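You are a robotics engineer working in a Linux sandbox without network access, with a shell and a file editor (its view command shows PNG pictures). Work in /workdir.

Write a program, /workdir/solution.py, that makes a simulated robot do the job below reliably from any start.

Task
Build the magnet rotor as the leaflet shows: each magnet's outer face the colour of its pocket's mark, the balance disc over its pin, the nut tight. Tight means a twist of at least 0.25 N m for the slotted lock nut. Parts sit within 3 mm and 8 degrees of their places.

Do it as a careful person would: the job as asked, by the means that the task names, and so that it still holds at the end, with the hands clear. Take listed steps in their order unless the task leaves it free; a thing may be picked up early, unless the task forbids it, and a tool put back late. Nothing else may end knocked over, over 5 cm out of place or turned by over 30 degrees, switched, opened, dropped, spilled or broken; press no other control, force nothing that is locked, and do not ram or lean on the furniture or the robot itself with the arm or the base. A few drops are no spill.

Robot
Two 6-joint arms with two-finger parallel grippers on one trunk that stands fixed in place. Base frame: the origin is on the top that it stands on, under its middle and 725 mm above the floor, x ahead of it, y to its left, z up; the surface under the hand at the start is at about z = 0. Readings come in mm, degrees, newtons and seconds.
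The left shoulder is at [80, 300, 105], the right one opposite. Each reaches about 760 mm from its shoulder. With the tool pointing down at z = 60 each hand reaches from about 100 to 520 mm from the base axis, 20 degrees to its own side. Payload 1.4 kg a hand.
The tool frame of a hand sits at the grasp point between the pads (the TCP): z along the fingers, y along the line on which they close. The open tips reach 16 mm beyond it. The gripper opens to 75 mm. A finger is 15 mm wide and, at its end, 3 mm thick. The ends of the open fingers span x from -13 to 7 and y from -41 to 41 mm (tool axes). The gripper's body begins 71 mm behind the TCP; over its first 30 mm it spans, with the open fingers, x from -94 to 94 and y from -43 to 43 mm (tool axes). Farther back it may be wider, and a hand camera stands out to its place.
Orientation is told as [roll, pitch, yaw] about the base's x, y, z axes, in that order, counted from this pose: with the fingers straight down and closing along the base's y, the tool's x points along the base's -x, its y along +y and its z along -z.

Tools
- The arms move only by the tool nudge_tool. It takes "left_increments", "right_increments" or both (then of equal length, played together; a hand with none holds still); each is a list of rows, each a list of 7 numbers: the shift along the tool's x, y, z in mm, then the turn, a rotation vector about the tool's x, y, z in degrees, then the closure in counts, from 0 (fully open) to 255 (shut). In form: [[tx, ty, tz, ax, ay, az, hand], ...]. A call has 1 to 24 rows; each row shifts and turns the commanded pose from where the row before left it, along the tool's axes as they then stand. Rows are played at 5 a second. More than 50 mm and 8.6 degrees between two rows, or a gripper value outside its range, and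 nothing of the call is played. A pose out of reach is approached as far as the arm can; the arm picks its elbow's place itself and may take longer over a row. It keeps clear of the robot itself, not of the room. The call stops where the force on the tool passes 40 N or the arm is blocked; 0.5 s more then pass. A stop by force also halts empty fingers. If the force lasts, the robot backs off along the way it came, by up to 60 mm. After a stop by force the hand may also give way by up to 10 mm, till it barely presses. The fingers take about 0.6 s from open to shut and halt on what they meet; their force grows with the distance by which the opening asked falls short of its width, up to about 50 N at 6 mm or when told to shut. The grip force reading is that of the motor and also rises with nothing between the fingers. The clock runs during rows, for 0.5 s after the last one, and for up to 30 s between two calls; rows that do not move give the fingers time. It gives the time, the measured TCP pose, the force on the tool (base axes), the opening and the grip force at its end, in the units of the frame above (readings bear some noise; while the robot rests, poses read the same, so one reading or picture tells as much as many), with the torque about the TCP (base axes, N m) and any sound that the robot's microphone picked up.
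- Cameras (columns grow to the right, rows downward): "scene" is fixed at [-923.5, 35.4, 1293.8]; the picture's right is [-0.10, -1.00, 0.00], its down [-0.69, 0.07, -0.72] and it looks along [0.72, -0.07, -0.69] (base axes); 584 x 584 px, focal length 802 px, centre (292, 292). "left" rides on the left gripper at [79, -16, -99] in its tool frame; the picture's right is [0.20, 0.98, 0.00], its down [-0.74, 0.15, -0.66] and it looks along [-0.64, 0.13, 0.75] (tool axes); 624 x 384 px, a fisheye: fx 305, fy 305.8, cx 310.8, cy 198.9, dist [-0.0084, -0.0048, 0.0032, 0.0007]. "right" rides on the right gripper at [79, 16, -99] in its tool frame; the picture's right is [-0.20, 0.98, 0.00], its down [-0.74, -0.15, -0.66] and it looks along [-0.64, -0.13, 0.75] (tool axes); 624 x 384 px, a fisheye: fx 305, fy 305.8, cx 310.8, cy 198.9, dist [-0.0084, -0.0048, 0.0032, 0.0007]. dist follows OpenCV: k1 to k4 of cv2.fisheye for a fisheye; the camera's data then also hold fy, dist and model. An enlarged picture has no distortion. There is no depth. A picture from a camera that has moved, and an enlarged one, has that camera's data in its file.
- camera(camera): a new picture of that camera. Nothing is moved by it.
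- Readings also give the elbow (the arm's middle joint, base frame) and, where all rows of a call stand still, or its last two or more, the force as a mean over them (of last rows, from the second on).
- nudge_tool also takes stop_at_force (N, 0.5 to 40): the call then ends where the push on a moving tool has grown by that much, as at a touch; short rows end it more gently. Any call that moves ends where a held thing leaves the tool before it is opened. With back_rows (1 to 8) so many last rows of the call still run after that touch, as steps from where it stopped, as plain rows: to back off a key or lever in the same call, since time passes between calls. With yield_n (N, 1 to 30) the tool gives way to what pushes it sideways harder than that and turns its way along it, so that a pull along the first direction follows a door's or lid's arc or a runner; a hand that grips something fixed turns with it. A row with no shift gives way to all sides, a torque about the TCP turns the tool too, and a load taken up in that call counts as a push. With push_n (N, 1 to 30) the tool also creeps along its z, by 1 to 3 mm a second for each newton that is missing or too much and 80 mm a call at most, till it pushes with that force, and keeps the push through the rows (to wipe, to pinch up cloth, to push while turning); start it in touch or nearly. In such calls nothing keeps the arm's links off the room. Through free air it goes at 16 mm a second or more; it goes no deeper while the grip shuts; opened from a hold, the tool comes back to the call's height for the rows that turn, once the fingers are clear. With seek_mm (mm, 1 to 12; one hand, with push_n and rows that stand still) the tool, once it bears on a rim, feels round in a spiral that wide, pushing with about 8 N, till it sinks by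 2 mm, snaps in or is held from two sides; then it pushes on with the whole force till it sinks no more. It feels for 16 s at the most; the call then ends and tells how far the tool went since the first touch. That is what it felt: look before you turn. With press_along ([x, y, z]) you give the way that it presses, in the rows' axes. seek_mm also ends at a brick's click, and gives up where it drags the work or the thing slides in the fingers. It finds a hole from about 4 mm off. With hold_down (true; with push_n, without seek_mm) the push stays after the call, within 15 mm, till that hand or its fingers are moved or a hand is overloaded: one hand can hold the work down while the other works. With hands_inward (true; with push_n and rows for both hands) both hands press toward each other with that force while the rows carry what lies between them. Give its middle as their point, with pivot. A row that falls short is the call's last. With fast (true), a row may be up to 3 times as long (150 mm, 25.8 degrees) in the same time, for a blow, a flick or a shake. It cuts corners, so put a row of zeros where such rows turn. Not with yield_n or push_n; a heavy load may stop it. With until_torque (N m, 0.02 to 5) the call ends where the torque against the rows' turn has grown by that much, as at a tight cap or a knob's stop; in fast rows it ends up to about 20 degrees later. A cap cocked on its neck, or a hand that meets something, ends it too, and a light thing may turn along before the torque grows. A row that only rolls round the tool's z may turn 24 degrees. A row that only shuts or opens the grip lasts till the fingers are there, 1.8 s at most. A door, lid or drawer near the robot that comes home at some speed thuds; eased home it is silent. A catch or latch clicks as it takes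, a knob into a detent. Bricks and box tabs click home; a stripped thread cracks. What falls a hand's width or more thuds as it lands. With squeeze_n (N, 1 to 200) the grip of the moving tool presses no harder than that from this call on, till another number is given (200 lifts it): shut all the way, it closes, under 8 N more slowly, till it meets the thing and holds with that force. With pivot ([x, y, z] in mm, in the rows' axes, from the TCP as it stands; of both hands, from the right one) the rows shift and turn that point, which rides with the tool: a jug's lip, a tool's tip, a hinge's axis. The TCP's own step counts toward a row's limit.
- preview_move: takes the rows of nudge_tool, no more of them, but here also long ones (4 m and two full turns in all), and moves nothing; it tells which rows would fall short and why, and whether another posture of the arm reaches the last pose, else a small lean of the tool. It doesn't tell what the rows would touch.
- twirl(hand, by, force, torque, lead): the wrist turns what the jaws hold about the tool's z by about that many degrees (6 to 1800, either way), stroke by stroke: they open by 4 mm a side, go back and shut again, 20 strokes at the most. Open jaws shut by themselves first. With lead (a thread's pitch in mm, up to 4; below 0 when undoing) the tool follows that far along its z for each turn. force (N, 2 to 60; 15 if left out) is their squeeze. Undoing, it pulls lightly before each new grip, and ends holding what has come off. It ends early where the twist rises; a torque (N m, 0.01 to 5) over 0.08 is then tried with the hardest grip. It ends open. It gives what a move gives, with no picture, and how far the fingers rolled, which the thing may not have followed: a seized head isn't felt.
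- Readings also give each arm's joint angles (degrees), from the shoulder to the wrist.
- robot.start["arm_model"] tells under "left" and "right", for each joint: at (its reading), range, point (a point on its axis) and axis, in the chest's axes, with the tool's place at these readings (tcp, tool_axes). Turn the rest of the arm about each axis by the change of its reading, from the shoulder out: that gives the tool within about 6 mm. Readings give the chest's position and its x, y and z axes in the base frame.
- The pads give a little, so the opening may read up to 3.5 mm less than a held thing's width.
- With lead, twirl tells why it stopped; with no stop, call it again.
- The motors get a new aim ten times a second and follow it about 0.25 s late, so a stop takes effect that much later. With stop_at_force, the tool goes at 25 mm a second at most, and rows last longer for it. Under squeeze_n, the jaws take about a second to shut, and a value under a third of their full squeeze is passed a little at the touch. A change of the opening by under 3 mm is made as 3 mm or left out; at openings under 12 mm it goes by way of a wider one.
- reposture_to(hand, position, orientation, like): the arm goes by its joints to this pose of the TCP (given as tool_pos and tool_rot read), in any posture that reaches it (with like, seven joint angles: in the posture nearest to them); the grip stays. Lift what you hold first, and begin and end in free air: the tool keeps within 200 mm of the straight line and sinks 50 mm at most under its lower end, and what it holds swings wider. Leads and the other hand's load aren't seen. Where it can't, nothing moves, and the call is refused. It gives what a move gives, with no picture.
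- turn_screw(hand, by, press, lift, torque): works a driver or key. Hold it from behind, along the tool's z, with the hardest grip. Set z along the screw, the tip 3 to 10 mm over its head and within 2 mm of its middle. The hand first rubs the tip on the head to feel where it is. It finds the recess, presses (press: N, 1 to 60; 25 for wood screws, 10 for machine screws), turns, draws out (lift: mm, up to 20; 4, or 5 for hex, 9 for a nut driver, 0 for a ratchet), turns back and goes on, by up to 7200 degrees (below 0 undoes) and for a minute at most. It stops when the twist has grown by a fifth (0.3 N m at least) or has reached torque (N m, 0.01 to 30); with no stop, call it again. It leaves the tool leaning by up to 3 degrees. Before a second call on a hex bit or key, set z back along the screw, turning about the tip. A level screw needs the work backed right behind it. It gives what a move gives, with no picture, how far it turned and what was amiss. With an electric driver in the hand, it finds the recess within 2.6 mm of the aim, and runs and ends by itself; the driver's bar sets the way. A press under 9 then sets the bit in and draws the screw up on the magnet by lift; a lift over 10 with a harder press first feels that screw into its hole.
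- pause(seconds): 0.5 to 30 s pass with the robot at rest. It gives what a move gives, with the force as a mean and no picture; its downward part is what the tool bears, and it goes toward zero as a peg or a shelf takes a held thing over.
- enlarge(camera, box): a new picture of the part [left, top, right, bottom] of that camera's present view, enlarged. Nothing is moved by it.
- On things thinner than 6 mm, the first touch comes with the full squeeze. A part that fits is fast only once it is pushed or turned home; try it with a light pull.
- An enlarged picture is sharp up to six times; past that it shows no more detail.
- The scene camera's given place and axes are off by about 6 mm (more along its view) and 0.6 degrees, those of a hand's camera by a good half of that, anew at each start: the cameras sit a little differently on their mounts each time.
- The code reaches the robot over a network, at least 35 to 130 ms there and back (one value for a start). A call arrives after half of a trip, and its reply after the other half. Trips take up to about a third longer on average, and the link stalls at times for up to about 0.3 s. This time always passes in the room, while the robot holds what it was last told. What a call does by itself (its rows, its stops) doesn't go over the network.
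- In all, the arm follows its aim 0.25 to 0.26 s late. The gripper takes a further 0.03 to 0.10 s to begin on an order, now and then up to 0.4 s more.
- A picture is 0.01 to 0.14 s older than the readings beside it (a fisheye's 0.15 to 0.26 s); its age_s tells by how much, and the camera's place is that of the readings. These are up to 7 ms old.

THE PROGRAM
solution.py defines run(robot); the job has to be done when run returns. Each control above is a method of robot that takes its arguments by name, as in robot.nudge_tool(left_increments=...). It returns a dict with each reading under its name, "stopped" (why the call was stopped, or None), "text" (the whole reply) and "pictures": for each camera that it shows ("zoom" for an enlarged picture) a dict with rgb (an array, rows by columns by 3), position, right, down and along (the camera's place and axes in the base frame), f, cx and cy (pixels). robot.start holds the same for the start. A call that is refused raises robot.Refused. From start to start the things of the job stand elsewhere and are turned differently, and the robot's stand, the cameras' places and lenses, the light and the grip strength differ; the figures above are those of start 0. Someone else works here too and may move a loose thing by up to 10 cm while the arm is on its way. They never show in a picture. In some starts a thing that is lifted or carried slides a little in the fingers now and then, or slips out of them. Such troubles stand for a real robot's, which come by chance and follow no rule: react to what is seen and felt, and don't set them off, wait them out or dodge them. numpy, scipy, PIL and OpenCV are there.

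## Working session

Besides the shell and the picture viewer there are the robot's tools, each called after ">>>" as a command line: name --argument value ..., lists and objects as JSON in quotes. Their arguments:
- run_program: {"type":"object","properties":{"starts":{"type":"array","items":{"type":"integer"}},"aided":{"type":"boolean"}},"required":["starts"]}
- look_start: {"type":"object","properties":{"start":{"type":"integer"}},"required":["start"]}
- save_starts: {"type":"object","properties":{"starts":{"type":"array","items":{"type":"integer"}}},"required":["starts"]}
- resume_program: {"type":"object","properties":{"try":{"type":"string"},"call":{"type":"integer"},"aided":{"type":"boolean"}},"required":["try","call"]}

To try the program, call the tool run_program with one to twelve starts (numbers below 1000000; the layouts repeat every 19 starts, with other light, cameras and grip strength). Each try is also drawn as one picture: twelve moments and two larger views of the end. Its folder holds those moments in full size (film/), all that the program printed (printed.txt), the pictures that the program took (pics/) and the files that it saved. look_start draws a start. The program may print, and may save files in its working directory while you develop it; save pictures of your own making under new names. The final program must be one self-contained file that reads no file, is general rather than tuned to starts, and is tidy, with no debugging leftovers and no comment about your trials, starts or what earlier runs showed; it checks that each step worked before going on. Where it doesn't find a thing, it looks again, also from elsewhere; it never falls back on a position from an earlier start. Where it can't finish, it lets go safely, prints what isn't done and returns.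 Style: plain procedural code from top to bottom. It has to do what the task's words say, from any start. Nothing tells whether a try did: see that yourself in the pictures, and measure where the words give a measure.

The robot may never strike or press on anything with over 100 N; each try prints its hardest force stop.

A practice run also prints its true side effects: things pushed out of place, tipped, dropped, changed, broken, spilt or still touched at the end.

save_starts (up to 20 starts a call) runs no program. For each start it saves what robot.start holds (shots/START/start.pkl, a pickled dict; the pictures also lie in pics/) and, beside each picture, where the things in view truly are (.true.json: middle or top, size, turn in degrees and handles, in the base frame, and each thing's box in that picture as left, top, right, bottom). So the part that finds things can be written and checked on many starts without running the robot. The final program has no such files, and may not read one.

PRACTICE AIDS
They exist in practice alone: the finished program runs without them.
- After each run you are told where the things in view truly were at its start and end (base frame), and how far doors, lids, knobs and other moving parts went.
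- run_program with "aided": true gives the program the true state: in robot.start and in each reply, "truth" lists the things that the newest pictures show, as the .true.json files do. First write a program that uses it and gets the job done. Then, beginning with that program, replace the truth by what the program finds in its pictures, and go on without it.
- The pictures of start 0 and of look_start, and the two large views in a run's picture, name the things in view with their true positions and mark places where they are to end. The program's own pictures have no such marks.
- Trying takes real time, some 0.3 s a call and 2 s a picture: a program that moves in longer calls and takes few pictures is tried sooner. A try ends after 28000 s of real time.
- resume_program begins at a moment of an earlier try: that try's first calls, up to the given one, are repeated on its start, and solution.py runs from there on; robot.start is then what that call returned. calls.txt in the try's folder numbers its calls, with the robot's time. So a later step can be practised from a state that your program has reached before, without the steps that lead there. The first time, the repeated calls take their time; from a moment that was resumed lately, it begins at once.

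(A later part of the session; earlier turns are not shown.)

```bash
cd /workdir && cat parts/p6_handling.py
```

```text
# ---------------------------------------------------------------- planning grips

END_OVER_END = frame(MAGNET[2] * UP, turn(0, 180))       # takes a magnet into itself


def grasp_of(kind, yaw, lean):
    """A way to grip a thing: the tool's pose in the thing's frame, the grip's width and the opening before it."""
    R = leaning(yaw, lean)
    if kind is BAR:
        depth, width = MAGNET[1::-1] if yaw % 180 else MAGNET[:2]
        pose, underside = frame((MAGNET[2] - 7) * UP, R) @ frame((1, 0, -8)), -turn(2, yaw)[:, 0]
        beyond = (carry(pose, TIP_CORNERS) @ underside).max() + 0.8 - depth / 2
        pose = shifted(pose, -underside * max(beyond, 0) * (lean <= -40))
    else:
        floor, width = (PLATE_TOP, 42.0) if kind is DISC else (0.0, 38.0)
        pose = frame((0, 0, 0), R) @ frame((-0.75, 0, -10))
        pose = raised(pose, floor + 2 - carry(pose, TIP_CORNERS)[:, 2].min())
    return Record(pose=pose, width=width, opening=width + 14, lean=lean)


def grasps_of(kind):
    """The grips with a lean of -40 and beyond are those for a magnet that lies on its side."""
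    if kind is BAR:
        leans = [*range(-30, 51, 5), -40, -45, -50, -60, -75, -90, -105]
        return [grasp_of(kind, yaw, lean) for yaw in range(0, 360, 90) for lean in leans]
    return [grasp_of(kind, yaw, lean) for yaw in range(0, 360, 10) for lean in range(-20, 51, 5)]


def hooks_of(kind):
    """Ways to set the shut fingertips into the bore of the disc or the nut."""
    tip = (kind.hull[:, 2].max() - 7) * UP
    return [Record(pose=frame(tip, leaning(yaw, lean) @ turn(2, roll)) @ frame((-0.75, 0, -16)), opening=0.0)
            for yaw in range(0, 360, 15) for lean in range(0, 51, 5) for roll in range(-90, 91, 45)]


def ease(cell, grasps, T, rise, spare=None):
    """For each arm and each grasp, how easily a thing is gripped at T and lifted; zero if it can't be."""
    poses, openings = T @ np.array([grasp.pose for grasp in grasps]), np.array([grasp.opening for grasp in grasps])
    tilts = np.degrees(np.arccos(np.clip(-poses[:, 2, 2], -1, 1)))
    room = np.zeros((2, len(grasps)))
    for (side, arm), opening in itertools.product(enumerate(cell.arms), set(openings)):
        tried = (openings == opening) & (tilts < 56)
        room[side, tried] = comfort(cell, arm, poses[tried], opening, rise, spare)
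    return np.where(room > 1, room.clip(max=15) + 16 - 0.3 * tilts, 0)


def frames_of(thing):
    """A lying magnet may be taken by either end."""
    return [thing.pose] + [thing.pose @ END_OVER_END] * int(thing.kind is BAR and thing.pose[2, 2] < 0.7)


def ease_of_taking(cell, grasps, thing):
    return np.max([ease(cell, grasps, T, HOVER, thing) for T in frames_of(thing)], axis=0)


def ease_of_giving(cell, grasps, thing, place):
    """The same for a place on the core, where the hand's camera must also have a fair view of the work."""
    rise = (30 if thing.kind is BAR else SHAFT_TOP + 20) - place[2, 3]
    score, mouth = ease(cell, grasps, cell.core.pose @ place, rise, thing), raised(place, -place[2, 3])
    for side, arm in enumerate(cell.arms):
        eyes = (mouth @ np.array([grasp.pose for grasp in grasps]) @ arm.mount)[:, :3, 3]
        slant = np.degrees(np.arctan2(norm(eyes[:, :2] - mouth[:2, 3], axis=1), eyes[:, 2]))
        score[side, (slant > 72) | (slant < 36) & (thing.kind is DISC)] = 0
        if thing.kind is BAR:
            hidden = ~in_sight(eyes, mouth[:3, 3], [drum(11, 0, SHAFT_TOP, 8)], 6)
            score[side] = np.where(hidden | (slant > 62), score[side].clip(max=8), score[side])
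    return score


def best_of(cell, scores):
    """The place of the best score; after setbacks chance has a say, so that another way gets tried."""
    scores = np.where(scores > 0, scores + cell.chance.uniform(0, 3 * cell.setbacks, scores.shape), 0)
    return np.unravel_index(scores.argmax(), scores.shape)


def elbow_room(cell, thing, spots):
    """How far each spot on the bench is from the robot and from all that is known but this thing."""
    blocks = [[*row[:6], -50, 900] for arm in cell.arms for row in obstacles(cell, arm, thing) if row[6] < 0]
    return gaps(spots + 400 * UP, blocks)


def bare_spots(cell, thing, near):
    """Spots on the bench with room for a thing, nearest first."""
    need = thing.kind.radius + 25
    spots = BENCH[::9, ::9][cell.room[::9, ::9] > need]
    spots = spots[(elbow_room(cell, thing, spots) > need) & (spots[:, 0] > 120)]
    return sorted(spots, key=lambda spot: apart(spot, near))[:60]


def stages(cell, thing):
    """Poses on the bare bench in which a thing can be set down, those on its way to the core first."""
    sides = [np.eye(3)]
    if thing.kind is BAR and thing.pose[2, 2] < 0.7:
        sides += [max(LYING, key=lambda R: R[2] @ T[2, :3]) for T in frames_of(thing)]
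    spots = bare_spots(cell, thing, (thing.pose + cell.core.pose) / 2)
    return [resting(thing.kind, spot, turn(2, yaw) @ R) for spot in spots for R in sides for yaw in range(0, 360, 45)]


def choose_stage(cell, thing, grasps, take, give):
    """Where to set a thing down so that the next grip takes it further: the pose, and the ease of getting there."""
    if thing.pose[2, 2] < 0.7:
        give = np.maximum(give, [8 * (grasp.lean in (-45, -50)) for grasp in grasps])
    best, most = None, 0
    for T in stages(cell, thing):
        there = ease(cell, grasps, T, HOVER, thing)
        first = np.minimum(take, there)
        score = min(first.max(), np.minimum(there, give).max()) + first.max() / 100
        if score > most:
            best, most = (T, first), score
        if most > 0.85 * min(take.max(), give.max(), 28):
            break
    if best is None:
        raise Trouble(f"no arm can handle the {thing.kind.name} where it is")
    return best


def best_stroke(cell, thing, low, high):
    """The arm, the grasp and the range of its yaw for turning a thing on the shaft, between two heights."""
    yaws, strokes, scores = np.arange(0, 720, 5), [], []
    for arm, lean in itertools.product(cell.arms, range(0, 41, 5)):
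        grasp = grasp_of(thing.kind, 0, lean)
        poses = cell.core.pose @ frame(low * UP, turn(2, yaws)) @ grasp.pose
        fit = comfort(cell, arm, poses, grasp.opening, high - low, thing) > 6
        for first, beyond in np.flatnonzero(np.diff(np.r_[0, fit, 0])).reshape(-1, 2):
            strokes.append(Record(arm=arm, grasp=grasp, low=yaws[first], high=yaws[beyond - 1]))
            scores.append((min(yaws[beyond - 1] - yaws[first], 200) - lean) / 5)
    if max(scores, default=0) < 5:
        raise Trouble(f"no arm can turn the {thing.kind.name}")
    return strokes[best_of(cell, np.array(scores))[0]]


# ---------------------------------------------------------------- handling

def sight(cell, arm, thing):
    """The pose of a thing on the bench as seen from where the arm is; if it isn't there, it counts as missing."""
    base = thing.holder or thing
    T = measure(cell, arm, base)
    T = measure(cell, arm, base, 35) if T is None else T
    if T is None:
        mislay(cell, base, base.pose)
        raise Trouble(f"the {base.kind.name} is not where it was")
    T = read_details(cell, base, T)
    if thing not in cell.things:
        raise Trouble("the magnet is not in its slot")
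    return T if base is thing else T @ thing.slot


def sight_core(cell, arm):
    core = measure(cell, arm, cell.core)
    core = measure(cell, arm, cell.core, 30) if core is None else core
    if core is None:
        raise Trouble("the core is out of sight")
    return core


def sight_on_shaft(cell, arm, thing):
    """The core's pose, with the slot of a thing on its shaft measured anew."""
    core = sight_core(cell, arm)
    if not measure_on_shaft(cell, thing, core):
        mislay(cell, thing, thing.pose)
        raise Trouble(f"the {thing.kind.name} does not show on the shaft")
    return core


def shut_on(cell, arm, goal, grasp, name):
    """Go to a pose and shut the fingers there on a thing. Returns by how much the pose was missed."""
    glide(cell, arm, goal, rest=1)
    settle(cell, arm, goal, 1.2)
    off = step_between(goal, tool(arm))
    if norm(off[:3]) < 4:
        set_opening(cell, arm, 0)
    say('grip', off, 'width', arm.width)
    if not -3.5 < arm.width - grasp.width < 1.5:
        set_opening(cell, arm, grasp.opening)
        raise Trouble(f"the fingers did not close on the {name}")
    return off


def grip(cell, arm, thing, grasp, T):
    """Come down on a thing at T and take hold of it."""
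    float_to(cell, arm, raised(T @ grasp.pose, 22))
    off = shut_on(cell, arm, T @ grasp.pose, grasp, thing.kind.name)
    arm.load, arm.load_seen, arm.grasp, arm.bare_sag = thing, False, grasp, arm.sag.copy()
    arm.hold = arm.gripped = frame(-off[:3] * [0.5, 0, 0.7]) @ inv(grasp.pose)
    thing.holder, thing.sighting, thing.handled = None, None, True


def approach(cell, arm, thing, grasp):
    """Bring the hand over a thing, ready for this grasp. Returns the thing's pose as seen from there."""
    planned = thing.pose
    travel(cell, arm, joints_for(arm, raised(planned @ grasp.pose, HOVER)), grasp.opening)
    T = sight(cell, arm, thing)
    if apart(T, planned) > 20 or norm(step_between(planned, T)[3:]) > 12:
        raise Trouble(f"the {thing.kind.name} lies otherwise than thought")
    return T


def pick(cell, side, thing, grasp):
    """Pick a thing up from the bench or from its holder, and lift it. Returns the arm."""
    arm = cell.arms[side]
    thing.pose = max(frames_of(thing), key=lambda T: ease(cell, [grasp], T, HOVER, thing)[side, 0])
    say('pick', thing.kind.name, arm.name, thing.pose[:3, 3], 'lean', grasp.lean, 'width', grasp.width)
    T = approach(cell, arm, thing, grasp)
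    grip(cell, arm, thing, grasp, T)
    float_to(cell, arm, raised(T @ grasp.pose, HOVER), 8)
    return arm


def rake(cell, thing):
    """Slide a disc or nut that lies too far out or too close in for a grip to a better place, by its bore."""
    hooks, grasps = hooks_of(thing.kind), grasps_of(thing.kind)
    for spot in bare_spots(cell, thing, thing.pose):
        way = np.linspace(thing.pose[:3, 3], spot, 5)
        poses = [shifted(thing.pose, point - way[0]) for point in way]
        if elbow_room(cell, thing, way[1:]).min() > thing.kind.radius and ease(cell, grasps, poses[-1], HOVER, thing).max() > 18:
            scores = np.min([ease(cell, hooks, T, HOVER, thing) for T in poses[::2]], axis=0)
            if scores.max() > 0:
                break
    else:
        raise Trouble(f"no arm reaches the {thing.kind.name}")
    side, index = best_of(cell, scores)
    arm = cell.arms[side]
    say('rake', arm.name, way[0], spot, scores.max(), hooks[index].pose[:3, 2], joints(arm, poses[0] @ hooks[index].pose))
    hooked = approach(cell, arm, thing, hooks[index]) @ hooks[index].pose
    thing.pose, thing.sighting, thing.handled = poses[-1], None, True
    float_to(cell, arm, raised(hooked, 20))
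    glide(cell, arm, hooked, 5, rest=1)
    say('hooked', step_between(hooked, tool(arm)), tool(arm)[:3, 3] - hooked[:3, 3])
    glide(cell, arm, shifted(hooked, spot - way[0]), 8, rest=1)
    glide(cell, arm, raised(tool(arm), HOVER), rest=1)


def load_offset(arm, T):
    return step_between(T, tool(arm) @ arm.hold)


def on_shaft(cell, T):
    return apart(T, cell.core.pose) < 9 and T[2, 3] < CORE_TOP + SHAFT_TOP - 2


def let_go(cell, arm, rise):
    """Take the pressure off, open the fingers and draw the hand up."""
    glide(cell, arm, tool(arm))
    thing, arm.load, arm.sag = arm.load, None, arm.bare_sag
    thing.pose = tool(arm) @ arm.hold
    if on_shaft(cell, thing.pose):
        thing.holder, thing.slot = cell.core, inv(cell.core.pose) @ thing.pose
    set_opening(cell, arm, arm.grasp.width + 9)
    glide(cell, arm, raised(tool(arm), rise), rest=2)


def put_down(cell, arm, T):
    """Set the load on the bench."""
    thing = arm.load
    travel(cell, arm, joints_for(arm, raised(T @ inv(arm.hold), 35)))
    measure_load(cell, arm, close_up(cell, arm, carry(tool(arm) @ arm.hold, thing.kind.hull), 14))
    float_to(cell, arm, raised(T @ inv(arm.hold), 14), 8)
    glide(cell, arm, raised(T @ inv(arm.hold), -8), 2.5, rest=1)
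    say('put down', load_offset(arm, T), _seen(arm, T))
    let_go(cell, arm, HOVER)
    thing.pose = shifted(T, (thing.pose - T)[:3, 3] * [1, 1, 0])


def fetch(cell, thing, places, costs=0):
    """Get a thing into a hand that can take it to one of these places on the core. Returns the arm and the place.

    Where no single grip will do, the thing is set down on the bench and gripped anew.
    """
    grasps = grasps_of(thing.kind)
    for _ in range(4):
        take = ease_of_taking(cell, grasps, thing)
        give = np.array([ease_of_giving(cell, grasps, thing, place) for place in places])
        direct = np.minimum(take, give)
        say('fetch', take.max(), give.max(), direct.max())
        if take.max() < 9 and thing.kind is not BAR:
            rake(cell, thing)
            continue
        if direct.max() > 7:
            number, side, index = best_of(cell, np.where(direct > 7, direct + 20 - np.reshape(costs, (-1, 1, 1)), 0))
            return pick(cell, side, thing, grasps[index]), places[number]
        stage, scores = choose_stage(cell, thing, grasps, take, give.max(0))
        say('stage', stage[:3, 3], stage[2, :3], scores.max())
        side, index = best_of(cell, scores)
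        put_down(cell, pick(cell, side, thing, grasps[index]), stage)
    raise Trouble(f"no grip takes the {thing.kind.name} to the core")


def line_up(cell, arm, place, tolerance):
    """Bring the load by sight to a place in the core's frame. Returns the core's pose as last seen."""
    for _ in range(4):
        core = sight_core(cell, arm)
        off, goal = load_offset(arm, core @ place), core @ place @ inv(arm.hold)
        say('line up', off, step_between(arm.gripped, arm.hold), _seen(arm, place))
        if not within_reach(cell, arm, goal) or arm.load.kind is BAR and not arm.load_seen:
            raise Trouble(f"the {arm.load.kind.name} sits badly in the fingers")
        if norm(off[:2]) < tolerance and abs(off[2]) < 2.5 and norm(off[3:]) < 2:
            break
        if norm(off[:3]) > 3:
            float_to(cell, arm, goal, 6)
        settle(cell, arm, goal, 0.7 * tolerance, arm.hold[:3, 3])
    return core


def enter(cell, arm, mouth, above, tolerance):
    """Take the load to a mouth, given in the core's frame, and lower it in; where it lands on the rim, aim anew."""
    travel(cell, arm, joints_for(arm, cell.core.pose @ raised(mouth, above) @ inv(arm.hold)))
    aim = np.zeros(3)
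    for attempt in range(8):
        core = line_up(cell, arm, mouth @ frame(aim + 3.5 * UP), tolerance)
        glide(cell, arm, core @ mouth @ frame(aim - 12 * UP) @ inv(arm.hold), 3.5, rest=1)
        say('enter', attempt, aim, load_offset(arm, core @ mouth))
        core = sight_core(cell, arm)
        off = load_offset(arm, core @ mouth)
        say('  seen', off, _seen(arm, mouth))
        if off[2] < -6 and norm(off[:2]) < 4:
            return core
        aim[:2] = (0.7 * aim[:2] - 0.6 * off[:2] + cell.chance.normal(0, 0.15 * attempt, 2)).clip(-2, 2)
        glide(cell, arm, raised(tool(arm), 4 - off[2]), 4, rest=1)
    raise Trouble(f"the {arm.load.kind.name} does not go in")


def hand_yaw(stroke, axis):
    middle = (stroke.low + stroke.high) / 2
    return middle + wrap(heading((inv(axis) @ tool(stroke.arm))[:3, 1]) - 90 - middle)


def stroke_pose(stroke, axis, yaw, height=0.0):
    return axis @ flat(height * UP, yaw) @ stroke.grasp.pose


def sweep(cell, stroke, axis, yaw, lead=0.0, pace=8.0):
    """Take the hand round the shaft from where it is to this yaw, sinking by the lead for each turn."""
    start = hand_yaw(stroke, axis)
    corners = [joints_for(stroke.arm, stroke_pose(stroke, axis, angle, lead * (angle - stroke.high) / 360))
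               for angle in np.linspace(start, yaw, 2 + int(abs(yaw - start) / 7))[1:]]
    swing(cell, stroke.arm, corners, 30.0, pace, rest=2)


def free_hands(cell):
    """Draw back from whatever is near, and set down what is held."""
    for arm in cell.arms:
        if arm.load is not None and on_shaft(cell, tool(arm) @ arm.hold):
            let_go(cell, arm, 0)
        rises = [rise for rise in (15, 30, 45, 60) if slack(arm, raised(tool(arm), rise)) > 0]
        if rises and tool(arm)[2, 3] < CORE_TOP + SHAFT_TOP + 30:
            glide(cell, arm, raised(tool(arm), max(rises)), rest=1)
        if arm.load is not None:
            arm.load.pose = tool(arm) @ arm.hold
            grasps = [Record(pose=inv(arm.hold), opening=arm.grasp.opening, lean=0)]
            take = np.array([[20.0 * (other is arm)] for other in cell.arms])
            put_down(cell, arm, choose_stage(cell, arm.load, grasps, take, take)[0])
```

```bash
cd /workdir && cat parts/p7_job.py; cat dev.py; cat build.py; cat lg.sh; cat t26.py t27.py
```

```text
# ---------------------------------------------------------------- the job

def set_up(robot):
    missing = [new_thing(kind) for kind in (CORE, HOLDER, HOLDER, DISC, NUT)]
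    cell = Record(robot=robot, arms=[], things=[], sightings=[], missing=missing, core=missing[0], filled=set(),
                  room=None, pin=None, chance=np.random.default_rng(0), setbacks=0)
    for name, side in (("left", 1), ("right", -1)):
        cell.arms.append(Record(name=name, foot=np.array([60.0, 300.0 * side, 0.0]), errors=np.zeros(9), warmth=0.0,
                                sag=np.array([0, 0.2, -0.2, 0.05, 0, 0]), lag=np.zeros(6), opening=OPEN, load=None))
    listen(cell, robot.start)
    for arm in cell.arms:
        picture = robot.start["pictures"][arm.name]
        left, _, right = np.linalg.svd(np.column_stack([picture[axis] for axis in ("right", "down", "along")]))
        arm.mount = inv(arm.reading) @ frame(picture["position"], left @ right)
        arm.lens = view_of(picture, np.eye(4))
        arm.command = arm.reading
    return cell


def draw_in(cell, arm):
    """From the starting pose first back towards the arm's own foot, then up into the parked pose."""
    T = tool(arm)
    inward = (arm.foot - T[:3, 3]) * [1, 1, 0]
    glide(cell, arm, shifted(T, 80 * inward / norm(inward) + 25 * UP), 25)
    swing(cell, arm, [TUCKED, PARKED], rest=2)


def look_round(cell):
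    """Calibrate the cameras and look over the bench."""
    for arm in cell.arms:
        for q in [PARKED, *lookouts(cell, arm, (0, 35))]:
            travel(cell, arm, q, OPEN)
            if calibrate_camera(cell, arm):
                break
        else:
            raise Trouble(f"the {arm.name} camera does not make out its fingers")
    survey(cell)


def find_pin(cell):
    """Look at the core from several sides for the direction of its pin, which is that of a red pocket."""
    search(cell)
    arm = min(cell.arms, key=lambda arm: apart(arm.foot, cell.core.pose))
    details = {angle: [] for angle in range(0, 360, 90)}
    for count, q in enumerate(viewpoints(cell, arm, cell.core, 115 + 15 * cell.setbacks)):
        travel(cell, arm, q, OPEN)
        core = measure(cell, arm, cell.core, 25)
        for angle in details if core is not None else ():
            detail = pin_detail(cell.core.view, core @ flat((0, 0, 0), angle))
            details[angle] += [] if detail is None else [detail]
        means = {angle: np.mean(values or [0]) for angle, values in details.items()}
        say('pin', {angle: np.round(100 * np.array(values)) for angle, values in details.items()})
        second, best = sorted(means.values())[2:]
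        if count >= 2 and best > max(0.07 / (1 + cell.setbacks), 2 * second):
            cell.pin = max(means, key=means.get)
            return
    raise Trouble("the pin does not show")


def choose_magnet(cell, wanted):
    """Share the magnets out among the empty pockets. Returns the easiest pair with one of the wanted pockets."""
    grasps, magnets, empty = grasps_of(BAR), all_of(cell, BAR), sorted(set(range(8)) - cell.filled)
    take = np.array([ease_of_taking(cell, grasps, magnet) for magnet in magnets])
    give = np.array([ease_of_giving(cell, grasps, magnets[0], pocket(index, -RELEASE_DEPTH)) for index in empty])
    score = np.minimum(take[:, None], give).max((2, 3))
    loose = np.array([magnet.holder is None for magnet in magnets]) & take.any((1, 2))
    score += 20 * (score > 7) + 30 * np.outer(loose, np.isin(empty, wanted))
    score += cell.chance.uniform(0, 3 * cell.setbacks, score.shape)
    pairs = [pair for pair in zip(*linear_sum_assignment(score, maximize=True)) if empty[pair[1]] in wanted]
    say('pairs', [(int(r), empty[c], int(score[r, c])) for r, c in zip(*linear_sum_assignment(score, maximize=True))])
    row, column = max(pairs, key=lambda pair: score[pair])
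    return magnets[row], empty[column]


def inspect_pocket(cell, arm, index):
    """Look whether a pocket is full: from where the arm is, or else from the pocket's own side."""
    core = measure(cell, arm, cell.core)
    if core is not None and read_pockets(cell, core)[index] is not None:
        return
    mouth = cell.core.pose @ pocket(index)
    for q in sorted(viewpoints(cell, arm, cell.core), key=lambda q: apart(true_pose(arm, q) @ arm.mount, mouth)):
        travel(cell, arm, q, OPEN)
        core = measure(cell, arm, cell.core, 25)
        if core is not None and read_pockets(cell, core)[index] is not None:
            return


def fit_magnet(cell, pockets, count):
    """Fill one more of these pockets, unless so many of them are full already."""
    search(cell)
    if len(cell.filled & set(pockets)) >= count:
        return
    magnet, index = choose_magnet(cell, pockets)
    arm, place = fetch(cell, magnet, [pocket(index, -RELEASE_DEPTH)])
    core = enter(cell, arm, pocket(index), 30, 0.7)
    glide(cell, arm, core @ place @ inv(arm.hold), 4, rest=1)
    say('deep', index, load_offset(arm, core @ place))
    if load_offset(arm, core @ place)[2] > 7:
        raise Trouble("the magnet sticks in its pocket")
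    let_go(cell, arm, 30)
    mislay(cell, magnet, magnet.pose)
    inspect_pocket(cell, arm, index)
    say('released', _true('magnet', magnet.pose[:3, 3]))
    search(cell)
    if index not in cell.filled:
        raise Trouble("the magnet is not in its pocket")


def lower_disc(cell, arm, place):
    """Lower the disc along the shaft, let it go, and look how it sits; over the pin, feel round for the hole."""
    disc = arm.load
    if abs(wrap(heading(place[:3, 0]) - cell.pin)) < 1:
        core = line_up(cell, arm, raised(place, PIN_TOP + 4), 1.3)
        for yaw in (0, 3, -3, 6, -6):
            glide(cell, arm, core @ place @ flat(-5 * UP, yaw) @ inv(arm.hold), 3, rest=1)
            say('lower', yaw, load_offset(arm, core @ place), _seen(arm, place))
            if load_offset(arm, core @ place)[2] < 4:
                break
    else:
        glide(cell, arm, cell.core.pose @ raised(place, PIN_TOP - 5) @ inv(arm.hold), 3, rest=1)
    let_go(cell, arm, 35)
    sight_on_shaft(cell, arm, disc)


def turn_disc(cell, disc):
    """Lift the disc off the pin that it rests on, and turn its hole towards the pin."""
    stroke = best_stroke(cell, disc, 0, PIN_TOP + 35)
    arm, span = stroke.arm, stroke.high - stroke.low
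    amount = np.clip(wrap(cell.pin - heading(disc.slot[:3, 0])), -span, span)
    first = (stroke.low + stroke.high - amount) / 2
    travel(cell, arm, joints_for(arm, stroke_pose(stroke, cell.core.pose, first, PIN_TOP + 35)), stroke.grasp.opening)
    core = sight_on_shaft(cell, arm, disc)
    yaw = heading(disc.slot[:3, 0])
    amount = np.clip(wrap(cell.pin - yaw), stroke.low - first - 5, stroke.high - first + 5)
    say('turn disc', yaw, cell.pin, amount, stroke.low, stroke.high, first)
    if disc.slot[2, 3] < 2.5:
        return
    grip(cell, arm, disc, grasp_of(DISC, first - yaw, stroke.grasp.lean), core @ disc.slot)
    float_to(cell, arm, stroke_pose(stroke, core, first, PIN_TOP + 4), 4)
    sweep(cell, stroke, raised(core, PIN_TOP + 4), first + amount)
    lower_disc(cell, arm, flat((0, 0, 0), yaw + amount))


def fit_disc(cell):
    search(cell)
    disc = all_of(cell, DISC)[0]
    if disc.holder is None:
        offsets = np.arange(-180, 180, 30)
        places = [flat((0, 0, 0), cell.pin + offset) for offset in offsets]
        arm, place = fetch(cell, disc, places, 9 * (offsets != 0) + abs(offsets) / 30)
        enter(cell, arm, raised(place, SHAFT_TOP), 20, 1.3)
        lower_disc(cell, arm, place)
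    for _ in range(5):
        if disc.slot[2, 3] < 2.5:
            return
        turn_disc(cell, disc)
    raise Trouble("the disc does not go over its pin")


def start_nut(cell, nut):
    """Put the nut on the shaft and lower it until the thread takes it."""
    places = [flat(HUB_TOP * UP, yaw) for yaw in range(0, 360, 30)]
    arm, place = fetch(cell, nut, places)
    core = enter(cell, arm, raised(place, SHAFT_TOP - HUB_TOP), 20, 1.3)
    glide(cell, arm, core @ raised(place, NUT_CATCH - HUB_TOP - 3) @ inv(arm.hold), 3, rest=1)
    say('nut down', load_offset(arm, core), _seen(arm, place))
    let_go(cell, arm, 25)


def turn_nut(cell, stroke, nut):
    """Give the nut one stroke, in short pulls once it is nearly down. Tells whether it withstood a firm one."""
    arm, span = stroke.arm, stroke.high - stroke.low
    axis = raised(sight_on_shaft(cell, arm, nut), nut.slot[2, 3] + 1.5)
    shut_on(cell, arm, stroke_pose(stroke, axis, stroke.high), stroke.grasp, NUT.name)
    down, slack_twist = nut.slot[2, 3] < HUB_TOP + 1.5, arm.moment[2]
    for yaw in np.linspace(stroke.high, stroke.low, 2 + down * int(span / 30))[1:]:
        sweep(cell, stroke, axis, yaw, PITCH + 1, 4.0 if down else 8.0)
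        firm = down and arm.moment[2] - slack_twist > FIRM_TWIST
        say('swept', stroke.high - hand_yaw(stroke, axis), slack_twist, arm.moment * 10, _true(NUT.name))
        if firm:
            break
    set_opening(cell, arm, stroke.grasp.opening)
    sweep(cell, stroke, axis, stroke.high)
    return firm


def fit_nut(cell):
    """Run the nut down stroke by stroke until it has withstood a firm pull twice in a row."""
    search(cell)
    nut = all_of(cell, NUT)[0]
    if nut.holder is None:
        start_nut(cell, nut)
    stroke = best_stroke(cell, nut, HUB_TOP, NUT_CATCH + 25)
    say('stroke', stroke.arm.name, stroke.grasp.lean, stroke.low, stroke.high)
    above = stroke_pose(stroke, cell.core.pose, stroke.high, NUT_CATCH + 25)
    travel(cell, stroke.arm, joints_for(stroke.arm, above), stroke.grasp.opening)
    firm_pulls = 0
    for _ in range(4 + int(2000 / (stroke.high - stroke.low))):
        firm_pulls = firm_pulls + 1 if turn_nut(cell, stroke, nut) else 0
        if firm_pulls == 2:
            return
    raise Trouble("the nut does not come tight")


def persist(cell, step, *details):
    """Carry out a step; after a setback clear the hands and try again. Tells whether it got done."""
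    for cell.setbacks in range(8):
        try:
            if cell.setbacks:
                free_hands(cell)
            step(cell, *details)
            _save(cell)
            return True
        except (Trouble, cell.robot.Refused) as trouble:
            print(f"Setback: {trouble}.")
            say('SETBACK', trouble)
    return False


def stand_clear(cell):
    free_hands(cell)
    for arm in cell.arms:
        park(cell, arm)


def run(robot):
    cell = set_up(robot)
    for arm in cell.arms:
        draw_in(cell, arm)
    steps = [("looking over the bench", look_round), ("finding the pin", find_pin)]
    for colour, pockets in (("red", (0, 2, 4, 6)), ("blue", (1, 3, 5, 7))):
        steps += [(f"{colour}-out magnet {count}", fit_magnet, pockets, count) for count in (1, 2, 3, 4)]
    steps += [("the balance disc", fit_disc), ("the lock nut", fit_nut)]
    while steps and persist(cell, *steps[0][1:]):
        steps.pop(0)
    undone = [step[0] for step in steps] + ["drawing the hands back"] * (not persist(cell, stand_clear))
    print("Not done: " + ", ".join(undone) + "." if undone else "The rotor is built.")


# ================================================================ DEV
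import pickle as _pk, time as _time
np.set_printoptions(precision=1, suppress=True, linewidth=200)
_D = Record(n=0, log=[], t=0, truth={}, lines=[], calls=0, fits=[], moves=[])
def say(*a):
    _D.lines.append(f'[{_D.calls} {_D.t:.0f}] ' + ' '.join(f'{x:.2f}' if isinstance(x, (float, np.floating)) else str(x) for x in a))
class _Robot:
    def __init__(s, r): s.r = r; s.start = r.start; s.Refused = r.Refused; s._t(r.start)
    def _t(s, rep):
        if 'truth' in rep: _D.truth = rep['truth']
    def __getattr__(s, name):
        def call(**kw):
            rep = getattr(s.r, name)(**kw); _D.calls += 1; s._t(rep)
            _D.t = rep.get('time', _D.t)
            _D.log.append((_D.calls, name, kw, {k: v for k, v in rep.items() if k not in ('pictures', 'truth')}))
            known = ('time', 'left_', 'right_', 'chest', 'left joints', 'right joints')
            odd = [l for l in rep['text'].split('\n') if not l.startswith(known)]
            if name not in ('enlarge', 'camera') and (odd or rep['stopped']): say('!!', name, rep['stopped'], odd)
            return rep
        return call
_NAMES = {'lock nut': 'slotted lock nut', 'magnet': 'rotor magnet'}
def _true(name, near=None):
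    T = [t for t in _D.truth if t['name'] == _NAMES.get(name, name)]
    if near is not None: T = sorted(T, key=lambda t: norm(np.array(t['centre']) - near))[:1]
    return [(t['centre'], t['yaw'], t['tilt'], t.get('foot_top_z')) for t in T]
def _seen(arm, place): return _true(arm.load.kind.name, (tool(arm) @ arm.hold)[:3, 3])
_fit = fit_edges
def fit_edges(view, model, guess, spread, *a):
    T, q = _fit(view, model, guess, spread, *a)
    im = np.ascontiguousarray(np.uint8(view.rgb[:, :, ::-1].clip(0, 255))); E = placed(visible_edges(view, model, T), T)
    if len(E) > 2:
        sc = scale_at(view, T[:3, 3]); seen, across, found = find_edges(view, E, .8 * sc); uv = project(view, E[:, :3])
        for p, g in zip(uv, found & (norm(seen - uv, axis=1) < max(.5 * sc, 1))):
            cv2.circle(im, (int(round(p[0])), int(round(p[1]))), 1, (0, 255, 0) if g else (255, 0, 255), -1)
    _D.n += 1
    cv2.putText(im, f'{_D.n} c{_D.calls} q{q:.2f}', (5, 22), 0, .7, (0, 255, 255), 2)
    cv2.imwrite(f'fit{_D.n:03d}.jpg', im)
    say('fit', _D.n, f'q {q:.2f}', 'n', len(E), step_between(guess, T))
    _D.fits.append(dict(n=_D.n, call=_D.calls, pose=view.pose, f=view.f, centre=view.centre, bodies=view.bodies, warmth=getattr(view, 'warmth', 0), guess=guess, T=T, q=q))
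    return T, q
_play = play
def play(cell, arm, path, rest=0, **o):
    q0, r0 = joints(arm, arm.command), joints(arm, arm.reading)
    ok = _play(cell, arm, path, rest, **o)
    _D.moves.append((_D.calls, arm.name, q0, r0, np.reshape(path, (-1, 6)), joints(arm, arm.command), joints(arm, arm.reading), rest, arm.load and arm.load.kind.name))
    return ok
_KINDS = dict(CORE=CORE, HOLDER=HOLDER, BAR=BAR, DISC=DISC, NUT=NUT, LEAFLET=LEAFLET)
def _save(cell):
    def pack(o, memo):
        if isinstance(o, _Robot): return ('@', 'robot')
        if isinstance(o, Record):
            for k, v in _KINDS.items():
                if o is v: return ('@', k)
            if hasattr(o, 'features'): return None
            if id(o) not in memo:
                memo[id(o)] = d = {'@': 1}; d.update({k: pack(v, memo) for k, v in vars(o).items()})
            return memo[id(o)]
        if isinstance(o, list): return [pack(v, memo) for v in o]
        return o
    _pk.dump(pack(cell, {}), open(f'cell{_D.calls}.pkl', 'wb'))
def _load(blob, robot):
    def un(o, memo):
        if isinstance(o, tuple) and len(o) == 2 and isinstance(o[0], str) and o[0] == '@': return robot if o[1] == 'robot' else _KINDS[o[1]]
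        if isinstance(o, dict) and '@' in o:
            if id(o) not in memo:
                memo[id(o)] = r = Record(); vars(r).update({k: un(v, memo) for k, v in o.items() if k != '@'})
            return memo[id(o)]
        if isinstance(o, list): return [un(v, memo) for v in o]
        return o
    d = _pk.loads(blob); cell = un(d, {})
    for arm in cell.arms: arm.lens = view_of(robot.r.camera(camera=arm.name)['pictures'][arm.name], np.eye(4))
    return cell
_run = run
_Robot.Refused = None
def run(robot):
    try: _run(_Robot(robot))
    finally:
        open('dev.txt', 'w').write('\n'.join(_D.lines) + '\n'); _pk.dump((_D.log, _D.fits, _D.moves), open('dev.pkl', 'wb'))
import glob,sys
"""build.py final | dev | <experiment.py>"""
mode=sys.argv[1]
src=''.join(open(f).read() for f in sorted(glob.glob('parts/p*.py')))
if mode=='final':
    src=''.join(l for l in src.splitlines(True) if not l.lstrip().startswith(('say(', '_save(')))
else:
    if mode!='dev': src+='\n\n'+open(mode).read()
    src+=open('dev.py').read()
    import os
    if os.environ.get('CELL'): src+='_BLOB = '+repr(open(os.environ['CELL'],'rb').read())+'\n'
compile(src,'solution.py','exec')
open(sys.argv[2] if len(sys.argv)>2 else 'solution.py','w').write(src);print(src.count('\n'),'lines')
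#!/bin/bash
# lg.sh run [extra pattern to drop]
grep -vE "\] (spot|fit|travel|slots|pin|float|hole${2:+|$2}) " runs/$1*/dev.txt | cut -c1-230
from off import *
import off
say=lambda *a:None
L=pickle.load(open('tmp/layouts.pkl','rb'))
def mk(k):
    cell=Record(arms=[],things=[],sightings=[],missing=[],filled=set(),pin=0,chance=np.random.default_rng(0),setbacks=0)
    for name,side in (('left',1),('right',-1)):
        cell.arms.append(Record(name=name,foot=np.array([60.,300.*side,0]),errors=np.zeros(9),load=None,mount=frame((79,-16*side,-99))))
    K={'rotor magnet':BAR,'balance disc':DISC,'slotted lock nut':NUT,'magnet holder':HOLDER,'rotor core':CORE,'leaflet':LEAFLET}
    for t in L[k][1]:
        kind=K.get(t['name'])
        if kind is None: continue
        z={CORE.name:99,BAR.name:4.5}.get(kind.name,0)
        th=new_thing(kind,flat(t['centre'][:2]+[z],t['yaw']));cell.things.append(th)
        if kind is CORE: cell.core=th
    return cell
if __name__=='__main__':
  for k in range(19):
    cell=mk(k);s=f'{k:2d} core {cell.core.pose[:2,3]}'
    for kind in (DISC,NUT):
        for th in all_of(cell,kind):
            g=grasps_of(kind);take=ease_of_taking(cell,g,th)
            give=np.array([ease_of_giving(cell,g,th,flat((0,0,0 if kind is DISC else 18),a)) for a in range(0,360,30)])
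            s+=f' | {kind.name[-4:]} {th.pose[:2,3]} take {take.max():.0f}({(take>0).sum()}) direct {np.minimum(take,give).max():.0f}'
    g=grasps_of(BAR);M=all_of(cell,BAR)
    take=np.array([ease_of_taking(cell,g,m) for m in M]);give=np.array([ease_of_giving(cell,g,M[0],pocket(i,-22)) for i in range(8)])
    sc=np.minimum(take[:,None],give).max((2,3));r,c=linear_sum_assignment(sc+20*(sc>7),maximize=True)
    print(s,'| take',take.max((1,2)).astype(int),'give',give.max((1,2)).astype(int),'pairs',sc[r,c].astype(int))
from t26 import *
cell=mk(7);th=all_of(cell,NUT)[0];arm=cell.arms[0]
h=hooks_of(NUT);P=th.pose@np.array([x.pose for x in h])
s=np.minimum(slack(arm,P),slack(arm,raised(P,45)));ok=np.flatnonzero(s>2.3)
c=np.minimum(clearance(cell,arm,joints(arm,P[ok]),0,th,True),clearance(cell,arm,joints(arm,raised(P[ok],45)),0,th,True))
def why(T):
    q=joints(arm,T[None]);blocks=obstacles(cell,arm,th)+[[60,-300,0,0,0,*f] for f in FOOT];centres,TT=link_spheres(arm,q)
    sp=hand_spheres(arm,0);pts=np.vstack([carry(TT[0],sp[:,:3]),centres[0]]);rad=np.r_[sp[:,3],[48]*9]
    out=[]
    for b in blocks:
        g=gaps(pts+[0,0,1000],[[*b[:6],b[6]+1000,b[7]+1000]])-rad
        out.append((round(float(g.min()),1),int(g.argmin()),np.array(b,float).round().astype(int).tolist()))
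    return sorted(out)[:2]
for i in np.argsort(-c)[:5]:
    T=P[ok[i]];print(c[i].round(1),joints(arm,T),why(T),why(raised(T,45)))
```

```bash
cd /workdir && cat t29.py; python t29.py | head -80
```

```text
from t26 import *
import re
cell=mk(7)
def rep(tag,arm,q,w):
    centres,T=link_spheres(arm,q[None]);sp=hand_spheres(arm,w)
    pts=np.vstack([carry(T[0],sp[:,:3]),centres[0]]);rad=np.r_[sp[:,3],[48]*9]
    g=np.hypot(*pts[:,:2].T)-rad;k=np.argsort(g)[:3]
    print(tag,q.round(),T[0,:3,3].round(),'pole axis',[(int(i),int(g[i]),int(pts[i,2])) for i in k])
log,fits,moves=pickle.load(open('runs/021_start10/dev.pkl','rb'))[:3]
for m in moves:
    if m[0] in (356,368,380): rep(m[0],cell.arms[0],m[6],56)
o=pickle.load(open('runs/023_start7/probe.pkl','rb'))
for tag,name,A,B,rd,text in o:
    m=re.search(r"row 2 \(row 2: the arm would meet (the robot's body); short by ([\d.]+) mm and ([\d.]+)",text)
    if not m or 'row 1' in text or float(m[3])>1: continue
    d=norm(B[:3,3]-A[:3,3]);T=blend(A,B,1-float(m[2])/d);arm=cell.arms[name=='right']
    sp=hand_spheres(arm,0);pts=carry(T,sp[:,:3])
    if name=='right' or (np.hypot(*(pts[:,:2]-[60,-300]).T)-sp[:,3]).min()>64: rep(tag,arm,joints(arm,T),0)
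356 [-123.  -45.  155.   47.   33.   58.] [ 28. 138.  41.] pole axis [(30, 81, 139), (28, 94, 125), (22, 99, 103)]
368 [-126.  -30.  148.   57.   38.   87.] [ 26. 139.  38.] pole axis [(30, 81, 135), (28, 88, 121), (22, 92, 99)]
380 [-125.  -21.  147.   58.   38.   99.] [ 28. 139.  26.] pole axis [(30, 85, 122), (28, 87, 108), (26, 88, 94)]
0 [-78.  33.  88.  22. -34. -72.] [ 119. -237.   58.] pole axis [(44, 74, 290), (43, 87, 308), (45, 90, 271)]
0 [-81.  49.  62.  44.   5.  30.] [ 132. -236.   15.] pole axis [(43, 56, 271), (44, 70, 263), (42, 76, 278)]
0 [-77.  33.  99.   2. -34. -80.] [ 132. -247.   35.] pole axis [(44, 79, 265), (45, 89, 235), (43, 92, 296)]
0 [-81.  30. 105.   1.   5.  73.] [ 121. -225.   16.] pole axis [(44, 63, 266), (45, 64, 233), (43, 85, 299)]
0 [-80.  31.  96.  17. -20. -87.] [ 132. -223.   30.] pole axis [(44, 62, 280), (45, 69, 255), (43, 82, 306)]
-90 [-84.  37.  85.  27.  18.  75.] [ 130. -227.   16.] pole axis [(44, 45, 274), (43, 59, 295), (45, 67, 254)]
-90 [-84.  33.  95.  11.  16.  33.] [ 133. -220.   16.] pole axis [(44, 41, 273), (45, 51, 247), (43, 65, 299)]
-90 [-83.  38.  86.  21.  13.  72.] [ 127. -247.   20.] pole axis [(44, 50, 270), (43, 61, 291), (45, 72, 249)]
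-90 [-84.  28. 114. -10.   6. -82.] [ 171. -206.   24.] pole axis [(45, 42, 223), (44, 54, 261), (46, 55, 184)]
own [-63. -15. 133.  69.   0.  -2.] [ 119. -410.   65.] pole axis [(42, 210, 359), (41, 230, 283), (40, 250, 206)]
own [ -55.  -20.  142.   65.  -27. -105.] [ 118. -446.   33.] pole axis [(42, 196, 353), (41, 220, 279), (40, 243, 204)]
own [-73.  -1. 134.  63.   1.  -4.] [ 102. -418.   27.] pole axis [(42, 271, 368), (41, 273, 289), (40, 275, 210)]
own [-69.  -6. 132.  64.  -0.   1.] [ 109. -431.   40.] pole axis [(42, 252, 367), (41, 260, 288), (40, 267, 210)]
```

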